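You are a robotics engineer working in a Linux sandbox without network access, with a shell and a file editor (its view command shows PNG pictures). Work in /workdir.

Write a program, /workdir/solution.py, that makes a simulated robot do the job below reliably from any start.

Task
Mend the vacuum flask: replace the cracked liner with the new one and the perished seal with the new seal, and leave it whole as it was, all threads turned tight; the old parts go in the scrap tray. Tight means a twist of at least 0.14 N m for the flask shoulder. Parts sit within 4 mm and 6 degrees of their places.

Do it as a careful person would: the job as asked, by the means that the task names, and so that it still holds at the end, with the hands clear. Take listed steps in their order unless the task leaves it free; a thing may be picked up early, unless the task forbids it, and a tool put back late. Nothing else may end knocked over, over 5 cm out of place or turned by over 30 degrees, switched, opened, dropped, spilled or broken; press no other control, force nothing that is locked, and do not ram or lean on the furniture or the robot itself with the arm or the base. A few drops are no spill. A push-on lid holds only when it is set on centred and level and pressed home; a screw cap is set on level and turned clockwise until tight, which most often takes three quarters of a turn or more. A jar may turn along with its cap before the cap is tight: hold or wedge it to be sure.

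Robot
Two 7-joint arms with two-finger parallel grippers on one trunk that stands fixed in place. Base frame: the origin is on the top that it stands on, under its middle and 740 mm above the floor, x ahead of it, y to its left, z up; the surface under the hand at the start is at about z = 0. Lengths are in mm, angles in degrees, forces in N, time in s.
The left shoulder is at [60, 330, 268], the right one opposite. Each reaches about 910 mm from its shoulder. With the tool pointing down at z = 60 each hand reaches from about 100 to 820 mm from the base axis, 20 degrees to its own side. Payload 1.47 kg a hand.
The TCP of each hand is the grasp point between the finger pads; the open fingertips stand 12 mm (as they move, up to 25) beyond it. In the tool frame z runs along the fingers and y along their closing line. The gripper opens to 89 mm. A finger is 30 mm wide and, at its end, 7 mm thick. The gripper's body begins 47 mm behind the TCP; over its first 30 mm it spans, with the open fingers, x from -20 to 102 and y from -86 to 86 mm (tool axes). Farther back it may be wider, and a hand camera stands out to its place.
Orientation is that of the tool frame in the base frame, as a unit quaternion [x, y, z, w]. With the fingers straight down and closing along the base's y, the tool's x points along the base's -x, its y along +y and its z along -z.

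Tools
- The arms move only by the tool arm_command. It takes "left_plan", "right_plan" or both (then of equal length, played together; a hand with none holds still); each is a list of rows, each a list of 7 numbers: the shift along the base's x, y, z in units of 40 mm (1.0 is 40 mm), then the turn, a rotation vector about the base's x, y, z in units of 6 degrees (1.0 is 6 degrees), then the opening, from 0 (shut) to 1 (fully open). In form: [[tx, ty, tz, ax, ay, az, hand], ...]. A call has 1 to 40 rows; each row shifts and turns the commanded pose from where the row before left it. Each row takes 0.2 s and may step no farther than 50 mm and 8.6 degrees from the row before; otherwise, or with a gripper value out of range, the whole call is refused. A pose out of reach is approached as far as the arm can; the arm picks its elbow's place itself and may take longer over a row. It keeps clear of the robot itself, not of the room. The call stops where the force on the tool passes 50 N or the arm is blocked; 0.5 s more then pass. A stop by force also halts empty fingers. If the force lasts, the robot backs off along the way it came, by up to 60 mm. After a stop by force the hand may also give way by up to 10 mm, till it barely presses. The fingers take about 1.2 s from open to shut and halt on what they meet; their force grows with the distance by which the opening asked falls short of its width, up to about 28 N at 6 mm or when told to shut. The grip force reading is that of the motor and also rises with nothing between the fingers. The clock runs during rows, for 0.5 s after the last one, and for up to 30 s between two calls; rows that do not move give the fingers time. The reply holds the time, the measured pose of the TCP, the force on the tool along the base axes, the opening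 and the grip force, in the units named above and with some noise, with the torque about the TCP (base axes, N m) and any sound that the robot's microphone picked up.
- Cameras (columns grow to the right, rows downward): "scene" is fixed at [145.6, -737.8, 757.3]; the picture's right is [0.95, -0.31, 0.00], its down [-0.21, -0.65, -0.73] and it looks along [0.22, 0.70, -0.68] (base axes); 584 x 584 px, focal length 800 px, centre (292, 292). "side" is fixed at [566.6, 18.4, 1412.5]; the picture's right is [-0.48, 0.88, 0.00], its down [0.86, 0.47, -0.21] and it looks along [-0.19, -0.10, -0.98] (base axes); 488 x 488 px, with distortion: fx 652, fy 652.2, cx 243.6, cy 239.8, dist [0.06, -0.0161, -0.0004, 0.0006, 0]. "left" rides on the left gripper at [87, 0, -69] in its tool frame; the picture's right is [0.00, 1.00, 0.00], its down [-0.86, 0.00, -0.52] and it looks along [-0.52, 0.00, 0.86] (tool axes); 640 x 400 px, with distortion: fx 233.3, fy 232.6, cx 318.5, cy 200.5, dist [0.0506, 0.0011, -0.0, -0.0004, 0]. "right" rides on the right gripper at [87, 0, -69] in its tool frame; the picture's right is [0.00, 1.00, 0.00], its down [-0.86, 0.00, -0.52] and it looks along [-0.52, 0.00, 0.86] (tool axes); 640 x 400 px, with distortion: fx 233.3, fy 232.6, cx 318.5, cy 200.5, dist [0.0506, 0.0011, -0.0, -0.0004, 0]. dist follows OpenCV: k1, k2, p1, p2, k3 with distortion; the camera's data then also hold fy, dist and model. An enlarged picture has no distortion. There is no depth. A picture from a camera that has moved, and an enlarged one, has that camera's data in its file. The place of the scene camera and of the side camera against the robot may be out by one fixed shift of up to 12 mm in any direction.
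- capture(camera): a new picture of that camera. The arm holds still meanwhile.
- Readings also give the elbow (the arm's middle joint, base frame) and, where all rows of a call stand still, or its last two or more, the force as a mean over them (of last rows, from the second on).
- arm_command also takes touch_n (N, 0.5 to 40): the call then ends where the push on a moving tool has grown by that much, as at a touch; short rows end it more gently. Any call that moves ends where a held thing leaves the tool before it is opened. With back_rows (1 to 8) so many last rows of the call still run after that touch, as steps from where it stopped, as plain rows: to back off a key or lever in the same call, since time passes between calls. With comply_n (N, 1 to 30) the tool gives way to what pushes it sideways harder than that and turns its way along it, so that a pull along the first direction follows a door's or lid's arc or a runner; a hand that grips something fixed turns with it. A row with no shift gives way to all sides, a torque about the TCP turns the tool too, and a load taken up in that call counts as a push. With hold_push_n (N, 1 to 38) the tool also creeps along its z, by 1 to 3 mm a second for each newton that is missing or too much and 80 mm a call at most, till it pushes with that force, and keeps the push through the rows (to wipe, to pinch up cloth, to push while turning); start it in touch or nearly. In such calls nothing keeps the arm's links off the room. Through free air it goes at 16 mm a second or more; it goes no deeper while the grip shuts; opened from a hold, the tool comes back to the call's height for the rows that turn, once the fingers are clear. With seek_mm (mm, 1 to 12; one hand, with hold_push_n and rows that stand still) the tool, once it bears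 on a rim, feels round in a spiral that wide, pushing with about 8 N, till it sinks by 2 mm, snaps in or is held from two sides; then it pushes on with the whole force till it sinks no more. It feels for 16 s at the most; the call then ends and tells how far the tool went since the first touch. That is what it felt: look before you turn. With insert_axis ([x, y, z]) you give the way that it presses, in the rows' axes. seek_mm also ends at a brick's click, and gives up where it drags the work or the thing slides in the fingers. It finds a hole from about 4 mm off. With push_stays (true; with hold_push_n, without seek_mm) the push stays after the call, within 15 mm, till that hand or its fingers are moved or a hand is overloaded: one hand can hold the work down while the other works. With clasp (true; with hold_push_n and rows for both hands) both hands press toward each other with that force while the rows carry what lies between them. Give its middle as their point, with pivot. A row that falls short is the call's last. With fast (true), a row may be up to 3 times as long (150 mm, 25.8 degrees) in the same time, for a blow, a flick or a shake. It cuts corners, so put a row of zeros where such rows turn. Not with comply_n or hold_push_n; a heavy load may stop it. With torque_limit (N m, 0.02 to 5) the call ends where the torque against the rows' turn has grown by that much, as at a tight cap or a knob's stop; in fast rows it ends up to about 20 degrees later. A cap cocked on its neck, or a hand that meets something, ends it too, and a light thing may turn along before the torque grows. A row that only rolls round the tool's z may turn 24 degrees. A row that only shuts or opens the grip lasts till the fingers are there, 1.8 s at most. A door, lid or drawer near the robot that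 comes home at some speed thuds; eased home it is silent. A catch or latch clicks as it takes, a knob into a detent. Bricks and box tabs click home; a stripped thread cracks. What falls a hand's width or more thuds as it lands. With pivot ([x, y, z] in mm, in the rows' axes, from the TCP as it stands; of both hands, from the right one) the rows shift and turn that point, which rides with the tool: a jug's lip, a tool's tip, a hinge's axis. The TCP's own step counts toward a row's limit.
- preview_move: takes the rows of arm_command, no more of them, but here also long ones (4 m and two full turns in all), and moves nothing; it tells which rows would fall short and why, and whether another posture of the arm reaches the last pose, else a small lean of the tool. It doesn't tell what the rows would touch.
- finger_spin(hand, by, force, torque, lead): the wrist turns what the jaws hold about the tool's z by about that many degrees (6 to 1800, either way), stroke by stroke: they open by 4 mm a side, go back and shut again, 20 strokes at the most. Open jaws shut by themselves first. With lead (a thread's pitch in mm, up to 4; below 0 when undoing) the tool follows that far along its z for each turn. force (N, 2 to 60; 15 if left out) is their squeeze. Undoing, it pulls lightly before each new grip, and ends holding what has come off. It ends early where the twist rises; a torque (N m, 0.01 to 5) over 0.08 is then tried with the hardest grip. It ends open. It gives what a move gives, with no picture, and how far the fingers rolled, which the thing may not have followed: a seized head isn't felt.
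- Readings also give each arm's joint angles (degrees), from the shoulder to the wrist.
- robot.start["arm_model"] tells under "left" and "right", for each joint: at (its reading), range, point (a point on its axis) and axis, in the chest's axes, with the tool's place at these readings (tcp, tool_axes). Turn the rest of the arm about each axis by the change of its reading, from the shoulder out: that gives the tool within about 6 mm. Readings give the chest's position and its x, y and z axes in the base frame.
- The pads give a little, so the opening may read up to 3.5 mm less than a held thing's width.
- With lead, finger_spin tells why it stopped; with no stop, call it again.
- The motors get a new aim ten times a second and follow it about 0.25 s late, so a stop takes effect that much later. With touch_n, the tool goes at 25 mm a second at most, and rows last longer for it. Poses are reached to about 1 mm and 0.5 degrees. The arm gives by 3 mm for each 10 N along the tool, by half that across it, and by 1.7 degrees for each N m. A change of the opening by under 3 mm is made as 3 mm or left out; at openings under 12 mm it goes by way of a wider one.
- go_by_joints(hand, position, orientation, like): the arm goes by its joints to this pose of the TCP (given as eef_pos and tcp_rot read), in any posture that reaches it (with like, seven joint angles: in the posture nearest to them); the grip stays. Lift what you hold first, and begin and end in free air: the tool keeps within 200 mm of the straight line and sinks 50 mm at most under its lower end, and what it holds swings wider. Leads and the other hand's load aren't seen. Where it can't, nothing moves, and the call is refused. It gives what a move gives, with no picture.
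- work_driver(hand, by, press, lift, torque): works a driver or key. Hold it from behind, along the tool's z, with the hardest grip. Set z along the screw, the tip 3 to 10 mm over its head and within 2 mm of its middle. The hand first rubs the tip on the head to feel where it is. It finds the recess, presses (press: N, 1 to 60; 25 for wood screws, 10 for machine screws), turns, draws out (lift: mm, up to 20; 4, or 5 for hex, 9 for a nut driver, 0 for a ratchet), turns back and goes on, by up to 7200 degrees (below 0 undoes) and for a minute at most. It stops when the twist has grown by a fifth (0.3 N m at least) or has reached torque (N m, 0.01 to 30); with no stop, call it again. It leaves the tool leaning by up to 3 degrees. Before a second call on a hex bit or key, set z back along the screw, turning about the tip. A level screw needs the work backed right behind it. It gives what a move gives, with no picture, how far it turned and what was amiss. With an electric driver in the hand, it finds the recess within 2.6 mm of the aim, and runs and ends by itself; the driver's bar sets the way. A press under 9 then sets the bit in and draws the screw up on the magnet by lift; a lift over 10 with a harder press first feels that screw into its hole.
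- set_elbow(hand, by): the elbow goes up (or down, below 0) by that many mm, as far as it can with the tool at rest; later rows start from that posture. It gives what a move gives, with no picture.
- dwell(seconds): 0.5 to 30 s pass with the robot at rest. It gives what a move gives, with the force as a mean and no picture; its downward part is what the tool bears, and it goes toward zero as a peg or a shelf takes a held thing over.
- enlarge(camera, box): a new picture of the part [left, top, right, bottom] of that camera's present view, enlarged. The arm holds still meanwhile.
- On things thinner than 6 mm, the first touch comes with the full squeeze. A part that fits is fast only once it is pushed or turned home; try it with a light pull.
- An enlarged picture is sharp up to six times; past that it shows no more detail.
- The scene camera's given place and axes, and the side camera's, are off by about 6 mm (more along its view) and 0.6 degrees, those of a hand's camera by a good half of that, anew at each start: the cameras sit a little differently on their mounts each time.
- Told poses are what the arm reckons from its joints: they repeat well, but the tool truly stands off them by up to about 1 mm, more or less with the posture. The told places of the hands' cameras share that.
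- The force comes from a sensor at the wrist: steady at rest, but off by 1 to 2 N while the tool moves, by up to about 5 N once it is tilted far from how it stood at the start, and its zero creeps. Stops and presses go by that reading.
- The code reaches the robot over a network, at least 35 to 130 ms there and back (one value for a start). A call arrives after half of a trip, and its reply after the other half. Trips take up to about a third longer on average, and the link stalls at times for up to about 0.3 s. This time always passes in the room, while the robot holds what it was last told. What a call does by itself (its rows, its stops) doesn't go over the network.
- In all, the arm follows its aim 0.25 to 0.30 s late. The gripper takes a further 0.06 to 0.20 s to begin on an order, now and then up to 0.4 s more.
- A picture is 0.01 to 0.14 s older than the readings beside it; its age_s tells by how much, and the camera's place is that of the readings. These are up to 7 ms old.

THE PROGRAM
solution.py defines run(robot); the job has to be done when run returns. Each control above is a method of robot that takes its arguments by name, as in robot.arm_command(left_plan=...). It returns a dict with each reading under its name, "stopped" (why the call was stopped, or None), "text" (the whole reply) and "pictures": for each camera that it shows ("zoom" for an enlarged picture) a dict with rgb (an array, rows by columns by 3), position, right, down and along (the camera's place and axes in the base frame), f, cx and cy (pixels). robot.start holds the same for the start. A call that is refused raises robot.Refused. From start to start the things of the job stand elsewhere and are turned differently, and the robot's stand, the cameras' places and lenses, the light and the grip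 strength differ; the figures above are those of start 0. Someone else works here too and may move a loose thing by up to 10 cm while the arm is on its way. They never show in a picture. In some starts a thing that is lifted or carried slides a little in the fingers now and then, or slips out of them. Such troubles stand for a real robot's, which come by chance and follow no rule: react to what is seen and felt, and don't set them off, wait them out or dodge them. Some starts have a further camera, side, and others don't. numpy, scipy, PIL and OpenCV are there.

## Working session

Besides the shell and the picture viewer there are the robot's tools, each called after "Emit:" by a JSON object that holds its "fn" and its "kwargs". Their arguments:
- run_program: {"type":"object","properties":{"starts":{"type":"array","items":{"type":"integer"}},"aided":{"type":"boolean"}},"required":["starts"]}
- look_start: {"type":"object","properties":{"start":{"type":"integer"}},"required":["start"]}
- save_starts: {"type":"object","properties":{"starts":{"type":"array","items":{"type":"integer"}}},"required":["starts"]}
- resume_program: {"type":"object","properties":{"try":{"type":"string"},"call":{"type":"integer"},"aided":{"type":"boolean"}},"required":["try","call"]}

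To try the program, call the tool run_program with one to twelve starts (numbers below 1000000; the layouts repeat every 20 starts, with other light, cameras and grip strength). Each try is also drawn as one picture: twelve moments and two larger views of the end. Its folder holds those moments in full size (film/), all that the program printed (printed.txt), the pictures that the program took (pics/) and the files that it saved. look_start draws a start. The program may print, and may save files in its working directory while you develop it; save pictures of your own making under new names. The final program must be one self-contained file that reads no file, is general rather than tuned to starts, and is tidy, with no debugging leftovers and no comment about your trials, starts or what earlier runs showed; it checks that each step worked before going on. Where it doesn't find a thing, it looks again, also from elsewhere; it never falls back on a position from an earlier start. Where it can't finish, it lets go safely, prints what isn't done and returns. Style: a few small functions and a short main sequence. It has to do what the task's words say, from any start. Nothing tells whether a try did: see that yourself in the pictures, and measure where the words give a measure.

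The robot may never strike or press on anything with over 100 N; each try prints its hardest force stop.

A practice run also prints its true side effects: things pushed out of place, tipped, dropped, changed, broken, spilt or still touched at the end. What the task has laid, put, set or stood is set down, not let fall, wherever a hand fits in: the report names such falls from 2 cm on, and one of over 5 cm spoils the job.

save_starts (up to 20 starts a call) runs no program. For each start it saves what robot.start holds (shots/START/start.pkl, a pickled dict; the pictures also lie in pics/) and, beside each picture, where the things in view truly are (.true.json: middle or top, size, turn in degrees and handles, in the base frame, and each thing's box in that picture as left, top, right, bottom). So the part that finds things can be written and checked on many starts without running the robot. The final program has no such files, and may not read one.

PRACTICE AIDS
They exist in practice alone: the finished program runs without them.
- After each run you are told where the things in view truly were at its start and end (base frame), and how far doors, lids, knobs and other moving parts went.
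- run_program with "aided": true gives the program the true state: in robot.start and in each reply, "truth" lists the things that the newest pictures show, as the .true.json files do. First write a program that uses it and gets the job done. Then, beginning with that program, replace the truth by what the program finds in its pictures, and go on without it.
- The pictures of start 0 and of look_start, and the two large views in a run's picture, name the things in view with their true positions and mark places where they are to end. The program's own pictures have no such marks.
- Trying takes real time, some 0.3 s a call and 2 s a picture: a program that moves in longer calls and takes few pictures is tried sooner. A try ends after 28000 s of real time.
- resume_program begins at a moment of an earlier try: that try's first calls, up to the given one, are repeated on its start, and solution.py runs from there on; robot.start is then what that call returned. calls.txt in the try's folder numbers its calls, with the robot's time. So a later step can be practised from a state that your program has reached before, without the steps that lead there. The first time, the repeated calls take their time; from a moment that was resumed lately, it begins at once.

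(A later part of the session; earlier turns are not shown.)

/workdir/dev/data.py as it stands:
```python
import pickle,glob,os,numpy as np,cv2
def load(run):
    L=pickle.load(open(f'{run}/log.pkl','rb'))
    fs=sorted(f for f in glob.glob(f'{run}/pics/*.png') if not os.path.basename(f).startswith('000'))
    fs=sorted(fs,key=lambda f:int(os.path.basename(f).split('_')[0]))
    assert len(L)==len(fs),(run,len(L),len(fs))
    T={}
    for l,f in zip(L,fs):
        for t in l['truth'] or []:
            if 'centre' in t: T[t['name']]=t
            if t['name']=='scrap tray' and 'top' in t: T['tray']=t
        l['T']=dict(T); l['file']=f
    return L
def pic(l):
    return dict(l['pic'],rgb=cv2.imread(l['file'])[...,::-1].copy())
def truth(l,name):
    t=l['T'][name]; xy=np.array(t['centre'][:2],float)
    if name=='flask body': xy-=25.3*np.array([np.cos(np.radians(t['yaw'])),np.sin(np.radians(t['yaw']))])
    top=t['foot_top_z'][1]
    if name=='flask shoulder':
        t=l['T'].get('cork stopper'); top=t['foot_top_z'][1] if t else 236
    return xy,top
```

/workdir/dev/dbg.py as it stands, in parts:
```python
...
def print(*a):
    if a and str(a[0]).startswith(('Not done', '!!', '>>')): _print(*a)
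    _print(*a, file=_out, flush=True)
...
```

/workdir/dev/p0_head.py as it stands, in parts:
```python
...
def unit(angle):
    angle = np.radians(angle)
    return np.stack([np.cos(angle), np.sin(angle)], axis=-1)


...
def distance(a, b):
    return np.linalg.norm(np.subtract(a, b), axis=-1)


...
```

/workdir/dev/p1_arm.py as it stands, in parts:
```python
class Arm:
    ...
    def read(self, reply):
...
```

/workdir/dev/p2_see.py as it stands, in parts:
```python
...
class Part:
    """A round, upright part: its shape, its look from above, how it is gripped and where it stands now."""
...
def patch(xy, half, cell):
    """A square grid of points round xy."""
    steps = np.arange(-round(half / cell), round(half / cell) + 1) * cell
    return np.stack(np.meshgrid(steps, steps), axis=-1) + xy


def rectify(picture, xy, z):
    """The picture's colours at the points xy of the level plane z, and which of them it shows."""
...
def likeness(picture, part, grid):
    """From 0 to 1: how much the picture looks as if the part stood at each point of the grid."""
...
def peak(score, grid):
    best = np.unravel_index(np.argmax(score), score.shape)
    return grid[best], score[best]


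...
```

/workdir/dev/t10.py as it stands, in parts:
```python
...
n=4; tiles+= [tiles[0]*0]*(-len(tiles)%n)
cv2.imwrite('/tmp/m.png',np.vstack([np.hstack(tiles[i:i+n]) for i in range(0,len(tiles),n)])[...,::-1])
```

```bash
cd /workdir; cat > dev/t11.py <<'EOF'
import sys,glob; sys.path.insert(0,'dev')
from data import *
exec(open('dev/p0_head.py').read()+open('dev/p2_see.py').read())
np.set_printoptions(precision=2,suppress=True,linewidth=200)
for run in sys.argv[1:]:
    L=load('runs/'+run)
    for l in L:
        if l['kind']=='enlarge' and ':' in l['tag'] and l['tag'].split(':')[1] in l['T'] and l['pic']['f']>0:
            name=l['tag'].split(':')[1]
            xy,top=truth(l,name); p=l['pic']
            a=-p['along'][:2]; h=np.degrees(np.arctan2(a[1],a[0]))
            print(run,l['n'],l['tag'],xy,top,'cam-xy',p['position'][:2]-xy,'D',round(p['position'][2]-top),'h',round(h),'f',round(p['f']))
EOF
python dev/t11.py 047_start7 033_start11 | grep -v "^.* :" | head -70
```

```text
047_start7 6 locate:new seal [ 424. -229.] 12.0 cam-xy [-0.7  0.4] D 357 h 100 f 789
047_start7 8 locate:new seal [ 424. -229.] 12.0 cam-xy [-1.6  4.7] D 358 h -80 f 789
047_start7 14 locate:new seal [ 497. -279.] 12.0 cam-xy [-75.1  53. ] D 356 h 100 f 789
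047_start7 20 locate:new seal [ 497. -279.] 12.0 cam-xy [-3.   2.8] D 356 h -70 f 789
047_start7 22 locate:new seal [ 497. -279.] 12.0 cam-xy [-2.6  0.4] D 357 h 111 f 789
047_start7 32 locate:new liner [250. -37.] 195.0 cam-xy [-1.6  0.5] D 174 h 140 f 789
047_start7 34 locate:new liner [250. -37.] 195.0 cam-xy [-0.7  0.8] D 174 h -40 f 789
047_start7 85 locate:new seal [ 421. -213.] 12.0 cam-xy [-1.   1.7] D 357 h -60 f 789
047_start7 87 locate:new seal [ 421. -213.] 12.0 cam-xy [-2.1  4.1] D 357 h 120 f 789
047_start7 97 locate:new liner [250. -37.] 195.0 cam-xy [-1.6  1.2] D 173 h -20 f 789
047_start7 99 locate:new liner [250. -37.] 195.0 cam-xy [-3.5  1.6] D 174 h 160 f 789
047_start7 172 locate:new seal [ 409. -212.] 12.0 cam-xy [0.4 0.6] D 356 h -60 f 789
047_start7 174 locate:new seal [ 409. -212.] 12.0 cam-xy [-0.3  0.8] D 356 h 120 f 789
047_start7 184 locate:new liner [248. -38.] 195.0 cam-xy [0.8 1.5] D 175 h -20 f 789
047_start7 186 locate:new liner [248. -38.] 195.0 cam-xy [-3.   1.9] D 175 h 160 f 789
047_start7 227 locate:new seal [ 416. -227.] 12.0 cam-xy [-2.3  1.1] D 357 h 100 f 789
047_start7 229 locate:new seal [ 416. -227.] 12.0 cam-xy [-0.7 -0.2] D 357 h -80 f 789
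047_start7 239 locate:new liner [248. -38.] 195.0 cam-xy [-3.6  2.4] D 175 h 140 f 789
047_start7 241 locate:new liner [248. -38.] 195.0 cam-xy [-2.1  1.5] D 175 h -40 f 789
033_start11 14 locate:flask cover [ 387. -198.] 243.0 cam-xy [ 0.7 -4.2] D 210 h 100 f 789
033_start11 16 locate:flask cover [ 387. -198.] 243.0 cam-xy [-4.3  4.3] D 211 h -80 f 789
033_start11 18 locate:flask cover [ 387. -198.] 243.0 cam-xy [-3.6  2.2] D 210 h 100 f 789
033_start11 34 confirm:flask cover [226. -99.] 72.0 cam-xy [1.9 3.2] D 297 h 20 f 789
033_start11 38 locate:flask shoulder [ 387. -198.] 236.0 cam-xy [-4.4  1.5] D 170 h 99 f 789
033_start11 40 locate:flask shoulder [ 387. -198.] 236.0 cam-xy [ 3.6 -4.2] D 171 h -80 f 789
033_start11 76 confirm:flask shoulder [ 579. -215.] 113.0 cam-xy [2.9 3.5] D 256 h 10 f 789
033_start11 80 locate:perished seal [ 389. -198.] 198.0 cam-xy [-7.4  1.7] D 172 h 100 f 789
033_start11 82 locate:perished seal [ 389. -198.] 198.0 cam-xy [ 3.9 -3.9] D 172 h -80 f 789
033_start11 106 confirm:perished seal [431. 159.] 16.0 cam-xy [-1.8  3.1] D 353 h 50 f 789
033_start11 110 locate:cracked liner [ 390. -198.] 195.0 cam-xy [-5.8  3. ] D 174 h 100 f 789
033_start11 112 locate:cracked liner [ 390. -198.] 195.0 cam-xy [ 1.4 -3. ] D 174 h -80 f 789
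033_start11 132 confirm:cracked liner [341. 164.] 189.0 cam-xy [-2.8  4.4] D 180 h 60 f 789
033_start11 136 locate:new liner [ 519. -374.] 189.0 cam-xy [-16.9  11. ] D 181 h 80 f 789
033_start11 138 locate:new liner [ 519. -374.] 189.0 cam-xy [ 1.5 -5.1] D 180 h -100 f 789
033_start11 150 locate:flask body [ 388.88 -197.45] 135.0 cam-xy [ 2.82 -1.45] D 316 h -60 f 789
033_start11 152 locate:flask body [ 388.88 -197.45] 135.0 cam-xy [-6.28  0.75] D 315 h 120 f 789
033_start11 163 confirm:new liner [ 387. -198.] 195.0 cam-xy [1.  4.1] D 174 h 20 f 789
033_start11 168 locate:new seal [ 393. -413.] 12.0 cam-xy [-14.1   6.7] D 357 h 70 f 789
033_start11 170 locate:new seal [ 393. -413.] 12.0 cam-xy [ 2.1 -5.8] D 358 h -110 f 789
033_start11 180 locate:new liner [ 387. -198.] 195.0 cam-xy [-1.8  1.9] D 174 h 100 f 789
033_start11 182 locate:new liner [ 387. -198.] 195.0 cam-xy [ 5.4 -3.1] D 175 h -79 f 789
033_start11 195 confirm:new seal [ 387. -198.] 198.0 cam-xy [2.  3.1] D 171 h 20 f 789
033_start11 199 locate:flask shoulder [ 579. -215.] 113.0 cam-xy [-3.2  3.4] D 256 h 90 f 789
033_start11 201 locate:flask shoulder [ 579. -215.] 113.0 cam-xy [ 3.7 -5.1] D 256 h -90 f 789
033_start11 210 locate:new seal [ 387. -198.] 198.0 cam-xy [ 4.4 -3. ] D 170 h -60 f 789
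033_start11 212 locate:new seal [ 387. -198.] 198.0 cam-xy [-5.2  0.7] D 170 h 120 f 789
033_start11 257 locate:flask cover [226. -99.] 72.0 cam-xy [-7.2 -1.6] D 297 h 130 f 789
033_start11 259 locate:flask cover [226. -99.] 72.0 cam-xy [ 2.8 -1.9] D 297 h -50 f 789
033_start11 268 locate:flask shoulder [ 389. -197.] 236.0 cam-xy [ 2.9 -2.5] D 170 h -60 f 789
033_start11 271 locate:flask shoulder [ 389. -197.] 236.0 cam-xy [-8.7  0.7] D 170 h 120 f 789
033_start11 289 confirm:flask cover [ 389. -197.] 243.0 cam-xy [-1.8  3.2] D 210 h 20 f 789
```

```bash
cd /workdir; cat > dev/t12.py <<'EOF'
import sys,glob; sys.path.insert(0,'dev')
from data import *
exec(open('dev/p0_head.py').read()+open('dev/p2_see.py').read())
np.set_printoptions(precision=1,suppress=True,linewidth=200)
def sharp(picture, top, guess, lo, hi):
    radii = np.arange(lo, hi, 0.15)
    spokes = radii[:, None] * unit(np.arange(0, 360, 4.0))[:, None]
    spokes = spokes[rectify(picture, guess + 1.08 * spokes, top)[1].all(axis=1)]
    def blur(shift):
        r, g, b = np.log(rectify(picture, guess + shift + spokes, top)[0] + 20).mean(axis=0).T
        slopes = ndimage.gaussian_filter1d([3 * (r - g), 3 * (b - g), g], 1.5, order=1, mode="nearest")
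        return -np.sum(slopes**2)
    return guess + brute(blur, [(-2, 2)] * 2, Ns=9)
liner=Part('l',185,39,(14,17.5),('grey',0,12),10)
import matplotlib; matplotlib.use('Agg'); import matplotlib.pyplot as plt
fig,ax=plt.subplots(2,1,figsize=(12,8))
for run in sys.argv[1:]:
    L=[l for l in load('runs/'+run) if l['kind']=='enlarge' and l['tag'] in('locate:new liner','locate:cracked liner')]
    for a,b in zip(L,L[1:]):
        if b['n']-a['n']>3 or a['tag']!=b['tag']: continue
        name=a['tag'][7:]; xy,top=truth(a,name); out=[]
        liner.foot=top-185
        G=[]
        for l in (a,b):
            g=patch(xy,42,.6); G.append(peak(likeness(pic(l),replace(liner,tint=('grey',0,12)),g),g)[0])
        for lo,hi in ((11.5,20),(8,13),(13,16),(16,21),(13,21),(35,44)):
            E=[sharp(pic(l),top,g,lo,hi) for l,g in zip((a,b),G)]
            out.append((E[0]+E[1])/2-xy)
            if lo==13 and hi==21:
                radii=np.arange(0,46,.15); sp=radii[:,None]*unit(np.arange(0,360,4.))[:,None]
                pr=rectify(pic(a),E[0]+sp,top)[0].mean(axis=0)
                ax[int(name!='new liner')].plot(radii,pr[:,1],label=run+str(a['n']))
        print(run,a['n'],name[:3],top,'coarse',(G[0]+G[1])/2-xy,*out)
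for x in ax: x.grid(); x.set_xticks(range(0,46,2))
plt.savefig('/tmp/m.png',dpi=80)
EOF
python dev/t12.py 047_start7 046_start7 033_start11 033_start7 033_start2 033_start4 033_start5
```

```text
Traceback (most recent call last):
  File "/workdir/dev/t12.py", line 15, in <module>
    import matplotlib; matplotlib.use('Agg'); import matplotlib.pyplot as plt
    ^^^^^^^^^^^^^^^^^
ModuleNotFoundError: No module named 'matplotlib'
```

```bash
cd /workdir; python - <<'EOF'
s=open('dev/t12.py').read()
s=s.replace("import matplotlib; matplotlib.use('Agg'); import matplotlib.pyplot as plt\nfig,ax=plt.subplots(2,1,figsize=(12,8))","IM=np.full((2,300,930,3),255,np.uint8)")
s=s.replace("ax[int(name!='new liner')].plot(radii,pr[:,1],label=run+str(a['n']))","cv2.polylines(IM[int(name!='new liner')],[np.c_[radii*20,290-pr[:,1]].astype(np.int32)],False,[int(v) for v in np.random.randint(0,200,3)])")
s=s[:s.index("for x in ax")]+"""for im in IM:
    for r in range(0,46,2): cv2.line(im,(r*20,0),(r*20,300),(220,220,220)); cv2.putText(im,str(r),(r*20,298),0,.35,(0,0,0))
cv2.imwrite('/tmp/m.png',np.vstack(IM))
"""
open('dev/t12.py','w').write(s)
EOF
python dev/t12.py 047_start7 046_start7 033_start11 033_start7 033_start2 033_start4 033_start5
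```

```text
047_start7 32 new 195.0 coarse [-1.2  0.9] [-1.2  0.5] [-0.8  0.6] [-0.9  0.6] [-1.4  0.4] [-1.2  0.6] [1.8 4. ]
047_start7 97 new 195.0 coarse [-0.9  0.6] [-1.1  0.6] [-1.   0.7] [-0.9  0.6] [-1.2  0.5] [-1.   0.5] [0.4 5.8]
047_start7 184 new 195.0 coarse [-1.2  1.2] [-1.4  1. ] [-1.1  1.2] [-1.2  1.1] [-1.5  0.9] [-1.3  1.1] [-2.6 -3.2]
047_start7 239 new 195.0 coarse [-1.5  1.2] [-1.4  0.9] [-1.4  1.2] [-1.2  1. ] [-1.7  0.8] [-1.4  1. ] [-3.5 -1.5]
046_start7 32 new 195.0 coarse [-0.9  0.6] [-1.   0.5] [-0.6  0.6] [-0.9  0.5] [-1.1  0.4] [-0.9  0.5] [1.8 4.4]
033_start11 110 cra 195.0 coarse [-0.6  2.7] [-1.1 -0.9] [-3.2  0.5] [-0.7 -0.8] [-0.9 -0.9] [-0.8 -0.9] [1.7 0.8]
033_start11 136 new 189.0 coarse [ 0.3 -0.6] [-0.5 -0.6] [-0.9 -0.2] [ 0.3 -0.7] [-0.9 -0.7] [ 0.3 -0.8] [ 7.3 -1.5]
033_start11 180 new 195.0 coarse [-0.3 -0.6] [-0.4 -0.3] [ 0.2 -0.6] [-0.3 -0.3] [-0.9 -0.6] [-0.7 -0.6] [-2.3 -1.1]
033_start7 115 cra 195.0 coarse [-0.6  0.3] [-0.8  0.4] [-2.9 -0.1] [-0.4  0.5] [-0.8  0.4] [-0.7  0.4] [-0.4 -0.7]
033_start7 141 new 189.0 coarse [-0.9  0.6] [-1.5  0.8] [-1.1  1.1] [-0.9  0.8] [-1.8  0.7] [-1.   0.8] [-1.6 -0.4]
033_start7 178 new 195.0 coarse [-0.9  0.3] [-0.9  0.3] [ 0.1 -0.7] [-0.8  0.3] [-1.4  0.1] [-0.9  0.2] [0.9 2.8]Traceback (most recent call last):
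  File "/workdir/dev/t12.py", line 26, in <module>
    E=[sharp(pic(l),top,g,lo,hi) for l,g in zip((a,b),G)]
       ~~~~~^^^^^^^^^^^^^^^^^^^^
  File "/workdir/dev/t12.py", line 13, in sharp
    return guess + brute(blur, [(-2, 2)] * 2, Ns=9)
                   ~~~~~^^^^^^^^^^^^^^^^^^^^^^^^^^^
    Jout = np.array(list(mapper(wrapped_func, grid)))
                    ~~~~^^^^^^^^^^^^^^^^^^^^^^^^^^^^
    return self.f(np.asarray(x).flatten(), *self.args)
           ~~~~~~^^^^^^^^^^^^^^^^^^^^^^^^^^^^^^^^^^^^^
  File "/workdir/dev/t12.py", line 10, in blur
    r, g, b = np.log(rectify(picture, guess + shift + spokes, top)[0] + 20).mean(axis=0).T
                     ~~~~~~~^^^^^^^^^^^^^^^^^^^^^^^^^^^^^^^^^^^^^^
  File "<string>", line 96, in rectify
cv2.error: OpenCV(4.12.0) /io/opencv/modules/imgproc/src/imgwarp.cpp:1703: error: (-215:Assertion failed) !_map1.empty() in function 'remap'
```

View /tmp/m.png

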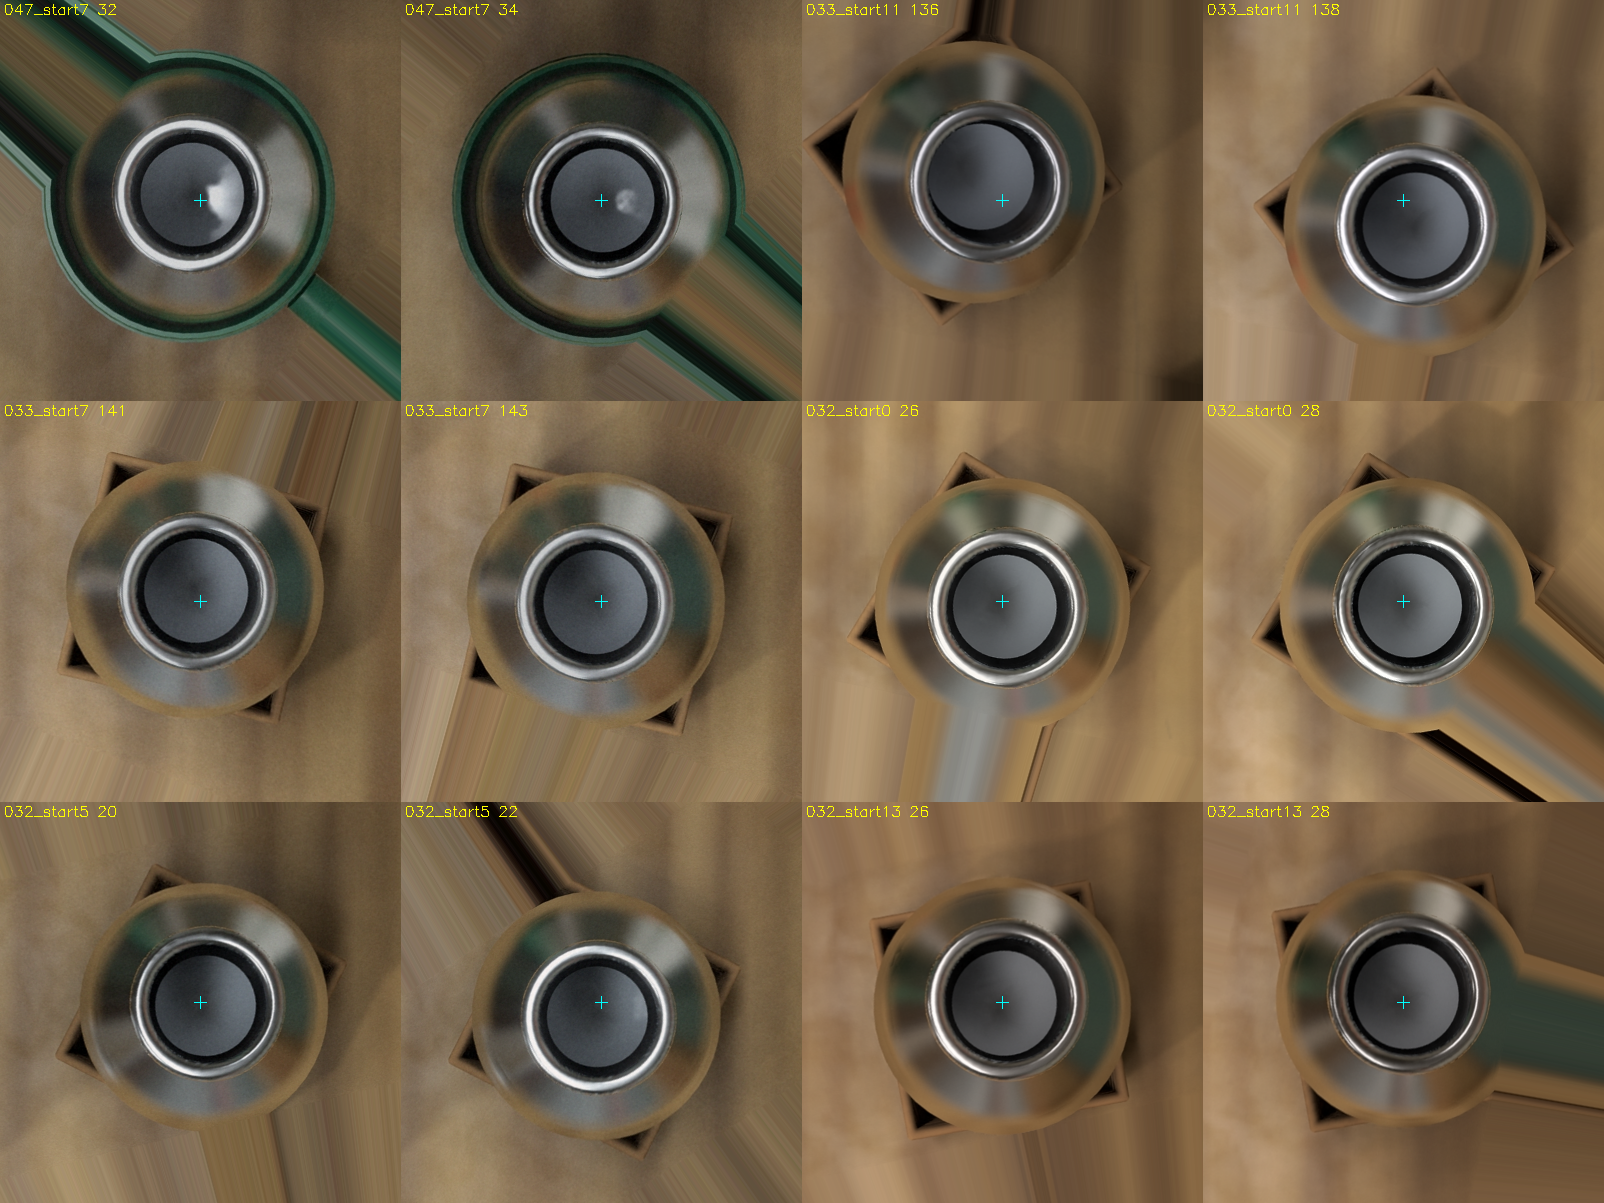

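```bash
cd /workdir; for r in 043 044 045 046 047; do echo == $r; cat runs/${r}_start7/printed.txt | cut -c1-330 | head -24; done; grep "SIGHT\|LOCATED\|T new seal\|T new liner" runs/047_start7/log.txt | cut -c1-110 | head -120
```

```text
== 043
!! Traceback (most recent call last):
  File "solution.py", line 1001, in run
    _run(spy)
    ~~~~^^^^^
  File "solution.py", line 885, in run
    job.straddle(seal, 25); a0 = (seal.xy - arm.pos[:2]) @ unit(arm.heading)
    ~~~~~~~~~~~~^^^^^^^^^^
  File "solution.py", line 523, in straddle
    raise Setback(f"the {part.name} has been moved")
<run_path>.Setback: the new seal has been moved

Traceback (most recent call last):
  File "solution.py", line 1001, in run
    _run(spy)
    ~~~~^^^^^
  File "solution.py", line 885, in run
    job.straddle(seal, 25); a0 = (seal.xy - arm.pos[:2]) @ unit(arm.heading)
    ~~~~~~~~~~~~^^^^^^^^^^
  File "solution.py", line 523, in straddle
    raise Setback(f"the {part.name} has been moved")
== 044
>> the new seal has been moved
>> [248.8 -36.5] 220.9 [0.9 0.3] => t28 [179.0, 211.0] > t37 [174.0, 215.0] >   [shift 5.1 ang 136 w44.4 g1.3 F0.4 [246.0, -32.0] t38 [174.0, 213.0]] [shift 5.5 ang 132 w44.4 g1.4 F0.2 [246.0, -32.0] t40 [174.0, 213.0]] [shift 4.4 ang 130 w44.4 g0.4 F0.4 [246.0, -33.0] t37 [174.0, 213.0]]
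>> PULL FAILED the new seal does not come off [244.0, -31.0] t36 [174.0, 214.0]
== 045
>> shift [-4.4  5.4] 129.68978125337566 [244.0, -31.0] t36 [174.0, 214.0]
>>   42 197.7 w42.8 g1.4 F-0.2 [244.0, -30.0] t36 [181.0, 221.0]
>>   42 205.9 w42.3 g0.3 F-0.1 [245.0, -30.0] t37 [187.0, 227.0]
>>   42 214.0 w42.3 g0.4 F-0.1 [245.0, -30.0] t37 [195.0, 235.0]
>>   38 222.1 w36.7 g1.1 F-0.2 [244.0, -30.0] t33 [186.0, 224.0]
>> shut w20.4 g27.7 F-0.1 [241.0, -26.0] t24 [201.0, 233.0]
== 046
>> the new seal has been moved
>> [249.  -36.5] [250.0, -37.0] [-0.3  0.4] => t4 [192, 207] > t16 [183, 209] w47.6 g0 F0 HIT > t14 [184, 207] > t0 [186, 198] 
>>    pull 
!! Traceback (most recent call last):
  File "solution.py", line 1022, in run
    _run(spy)
    ~~~~^^^^^
  File "solution.py", line 929, in run
    job.set_down(job.parking_spot(liner.xy + rng.uniform(-200, 200, 2)), 0, 0); job.let_go(0)
    ~~~~~~~~~~~~^^^^^^^^^^^^^^^^^^^^^^^^^^^^^^^^^^^^^^^^^^^^^^^^^^^^^^^^^^^^^^
  File "solution.py", line 550, in set_down
    self.travel(xy, rim + part.hang + 15, self.stance(xy, z)[1] if roll is None else roll)
    ~~~~~~~~~~~^^^^^^^^^^^^^^^^^^^^^^^^^^^^^^^^^^^^^^^^^^^^^^^^^^^^^^^^^^^^^^^^^^^^^^^^^^^
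  File "solution.py", line 443, in travel
    arm.go(z=z, step=30)
    ~~~~~~^^^^^^^^^^^^^^
  File "solution.py", line 294, in go
    raise Setback(f"the {self.side} hand was held up on its way ({stopped})")
<run_path>.Setback: the right hand was held up on its way (None)

Traceback (most recent call last):
== 047
>> the new seal has been moved
>> [248.8 -36.5] [250.0, -37.0] [0.4 0.3] => t5 [191, 208] > t17 [182, 211] w44.4 g14.5 F0.2 HIT > t14 [184, 207] > t11 [185, 205]  [shift 0.5 ang 105 w44.4 g0.2 F0.0 [250.0, -37.0] t0 [186.0, 198.0]]
>>    pull 
>> [249.  -36.5] [250.0, -38.0] [ 0.2 -2.1] => t6 [190, 207] > t10 [188, 208] w41.7 g4.6 F0 HIT > t17 [184, 209] > t15 [184, 207]  [shift 1.7 ang -21 w44.4 g0.4 F0.2 [250.0, -38.0] t0 [186.0, 198.0]]
>>    pull L
>> [246.5 -37. ] [248.0, -38.0] [-0.6 -2.4] => t4 [191, 207] > t14 [183, 209] w44 g11 F0.5 HIT > t12 [183, 207] > t0 [186, 198] 
>>    pull 
>> [246.6 -36.9] [248.0, -38.0] [-0.1  1. ] => t10 [187, 207] > t13 [185, 207] w43.2 g10.1 F0.5 HIT > t14 [184, 207] > t15 [184, 207]  [shift 1.8 ang 141 w44.0 g0.4 F-0.1 [246.0, -36.0] t15 [184.0, 207.0]] [shift 2.2 ang 135 w44.9 g1.6 F-0.2 [247.0, -37.0] t13 [184.0, 207.0]]
>> PULL FAILED the new seal is not in the hand [243.0, -35.0] t28 [181.0, 217.0]
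      T new liner [250.0, -37.0, 103.0] yaw -35.0 tilt 0 [10.0, 195.0]
      T new seal [424.0, -229.0, 6.0] yaw 75.0 tilt 0 [0.0, 12.0]
   SIGHT new seal [423.09, -226.6]
   SIGHT new seal [424.48, -229.06]
   LOCATED new seal [423.79, -227.83] err [-0.2  1.2] cam [1.32, 0.46, 0.01, 0.0]
      T new seal [487.0, -273.0, 6.0] yaw 73.0 tilt 0 [0.0, 12.0]
      T new seal [497.0, -279.0, 6.0] yaw 75.0 tilt 0 [0.0, 12.0]
   SIGHT new seal [496.53, -278.5]
   SIGHT new seal [496.67, -278.38]
   LOCATED new seal [496.6, -278.44] err [-0.4  0.6] cam [1.34, 0.41, 0.01, 0.01]
      T new seal [497.0, -279.0, 21.0] yaw 77.0 tilt 0 [15.0, 27.0]
      T new seal [315.0, -93.0, 280.0] yaw -153.0 tilt 0 [274.0, 286.0]
   SIGHT new liner [248.88, -36.22]
      T new seal [184.0, 18.0, 281.0] yaw 27.0 tilt 0 [274.0, 287.0]
   SIGHT new liner [248.8, -36.73]
   LOCATED new liner [248.84, -36.48] err [-1.2  0.5] cam [1.45, 0.22, -0.06, 0.13]
      T new seal [249.0, -36.0, 199.0] yaw 128.0 tilt 5 [191.0, 208.0]
      T new seal [249.0, -35.0, 197.0] yaw 128.0 tilt 17 [182.0, 211.0]
      T new seal [249.0, -36.0, 196.0] yaw 129.0 tilt 14 [184.0, 207.0]
      T new seal [249.0, -36.0, 195.0] yaw 129.0 tilt 11 [185.0, 205.0]
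   SIGHT new seal [248.7, -35.97]
      T new seal [250.0, -37.0, 192.0] yaw 128.0 tilt 0 [186.0, 198.0]
   SIGHT new seal [248.42, -36.46]
      T new seal [421.0, -213.0, 6.0] yaw 63.0 tilt 0 [0.0, 12.0]
   SIGHT new seal [421.07, -211.53]
   SIGHT new seal [420.73, -211.72]
   LOCATED new seal [420.9, -211.63] err [-0.1  1.4] cam [1.45, 0.23, -0.06, 0.17]
      T new seal [422.0, -213.0, 21.0] yaw 65.0 tilt 0 [15.0, 27.0]
      T new seal [170.0, -8.0, 283.0] yaw 115.0 tilt 0 [277.0, 289.0]
   SIGHT new liner [248.54, -36.7]
      T new seal [327.0, -65.0, 283.0] yaw -65.0 tilt 0 [277.0, 290.0]
   SIGHT new liner [249.38, -36.32]
   LOCATED new liner [248.96, -36.51] err [-1.   0.5] cam [1.31, 0.09, 0.03, 0.25]
      T new seal [251.0, -36.0, 199.0] yaw -165.0 tilt 6 [190.0, 207.0]
      T new seal [252.0, -35.0, 198.0] yaw -165.0 tilt 10 [188.0, 208.0]
      T new liner [250.0, -39.0, 103.0] yaw -36.0 tilt 0 [10.0, 195.0]
      T new seal [251.0, -37.0, 196.0] yaw -163.0 tilt 17 [184.0, 209.0]
      T new seal [251.0, -37.0, 196.0] yaw -163.0 tilt 15 [184.0, 207.0]
   SIGHT new seal [250.52, -37.12]
      T new seal [250.0, -38.0, 192.0] yaw -159.0 tilt 0 [186.0, 198.0]
   SIGHT new seal [249.33, -37.45]
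      T new liner [248.0, -38.0, 103.0] yaw -35.0 tilt 0 [10.0, 195.0]
      T new seal [248.0, -38.0, 192.0] yaw -155.0 tilt 0 [186.0, 198.0]
   SIGHT new seal [247.68, -37.31]
      T new seal [409.0, -212.0, 6.0] yaw 102.0 tilt 0 [0.0, 12.0]
   SIGHT new seal [408.98, -211.34]
   SIGHT new seal [409.02, -211.23]
   LOCATED new seal [409.0, -211.29] err [-0.   0.7] cam [1.31, 0.09, 0.03, 0.25]
      T new seal [409.0, -212.0, 19.0] yaw 99.0 tilt 0 [13.0, 25.0]
      T new seal [170.0, -7.0, 281.0] yaw 149.0 tilt 0 [275.0, 287.0]
   SIGHT new liner [246.53, -36.97]
      T new seal [326.0, -66.0, 281.0] yaw -31.0 tilt 0 [275.0, 287.0]
   SIGHT new liner [246.56, -37.1]
   LOCATED new liner [246.54, -37.03] err [-1.5  1. ] cam [1.3, 0.11, 0.04, 0.24]
      T new seal [249.0, -38.0, 199.0] yaw -132.0 tilt 4 [191.0, 207.0]
      T new seal [249.0, -37.0, 196.0] yaw -133.0 tilt 14 [183.0, 209.0]
      T new seal [249.0, -38.0, 195.0] yaw -134.0 tilt 12 [183.0, 207.0]
      T new seal [248.0, -38.0, 192.0] yaw -135.0 tilt 0 [186.0, 198.0]
   SIGHT new seal [247.37, -37.49]
      T new seal [416.0, -227.0, 6.0] yaw -75.0 tilt 0 [0.0, 12.0]
   SIGHT new seal [415.5, -226.15]
   SIGHT new seal [415.55, -226.06]
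   LOCATED new seal [415.53, -226.1] err [-0.5  0.9] cam [1.3, 0.11, 0.03, 0.24]
      T new seal [416.0, -226.0, 21.0] yaw -75.0 tilt 0 [15.0, 27.0]
      T new seal [312.0, -92.0, 281.0] yaw 35.0 tilt 0 [275.0, 287.0]
   SIGHT new liner [246.58, -36.62]
      T new seal [180.0, 18.0, 281.0] yaw -145.0 tilt 0 [275.0, 287.0]
   SIGHT new liner [246.59, -37.23]
   LOCATED new liner [246.59, -36.93] err [-1.4  1.1] cam [1.34, 0.06, 0.01, 0.27]
      T new seal [246.0, -36.0, 197.0] yaw -45.0 tilt 10 [187.0, 207.0]
      T new seal [246.0, -37.0, 196.0] yaw -44.0 tilt 13 [185.0, 207.0]
   SIGHT new seal [245.19, -35.82]
   SIGHT new seal [245.0, -35.37]
      T new seal [247.0, -37.0, 195.0] yaw -46.0 tilt 13 [184.0, 207.0]
   SIGHT new seal [245.6, -36.3]
      T new seal [243.0, -35.0, 194.0] yaw -51.0 tilt 33 [174.0, 214.0]
   SIGHT new seal [242.62, -34.16]
      T new seal [243.0, -35.0, 199.0] yaw -51.0 tilt 28 [181.0, 217.0]
```

```bash
cd /workdir; cat > dev/t13.py <<'EOF'
import sys,glob; sys.path.insert(0,'dev')
from data import *
exec(open('dev/p0_head.py').read()+open('dev/p2_see.py').read())
tiles=[]
for run in sys.argv[1:]:
    L=load('runs/'+run)
    for l in L:
        for N,M in (('new seal','new liner'),('perished seal','cracked liner')):
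          if l['kind']=='enlarge' and N in l['T'] and l['T'][N]['centre'][2]>150 and abs(l['pic']['f']-789)<30 and (N in l['tag'] or l['tag']==':') and l['pos'][2]>290 and 'liner' not in l['tag']:
            xy,top=truth(l,N); p=pic(l)
            if distance(p['position'][:2],xy)>15: continue
            g=patch(xy,33,0.25); rgb,sh=rectify(p,g,198)
            im=np.ascontiguousarray(np.clip(rgb,0,255).astype(np.uint8)[::-1]); c=im.shape[0]//2
            sh=xy-truth(l,M)[0] if M in l['T'] else 0
            cv2.putText(im,f"{run[:3]}_{run[9:]} {l['n']} t{l['T'][N]['tilt']} {sh}",(3,14),0,.45,(255,255,0)); tiles.append(im)
n=6; tiles=tiles[:24]; tiles+= [tiles[0]*0]*(-len(tiles)%n)
cv2.imwrite('/tmp/m.png',np.vstack([np.hstack(tiles[i:i+n]) for i in range(0,len(tiles),n)])[...,::-1])
EOF
python dev/t13.py 047_start7 044_start7 033_start2 033_start11 033_start1 033_start0
```

```text
(no output)
```

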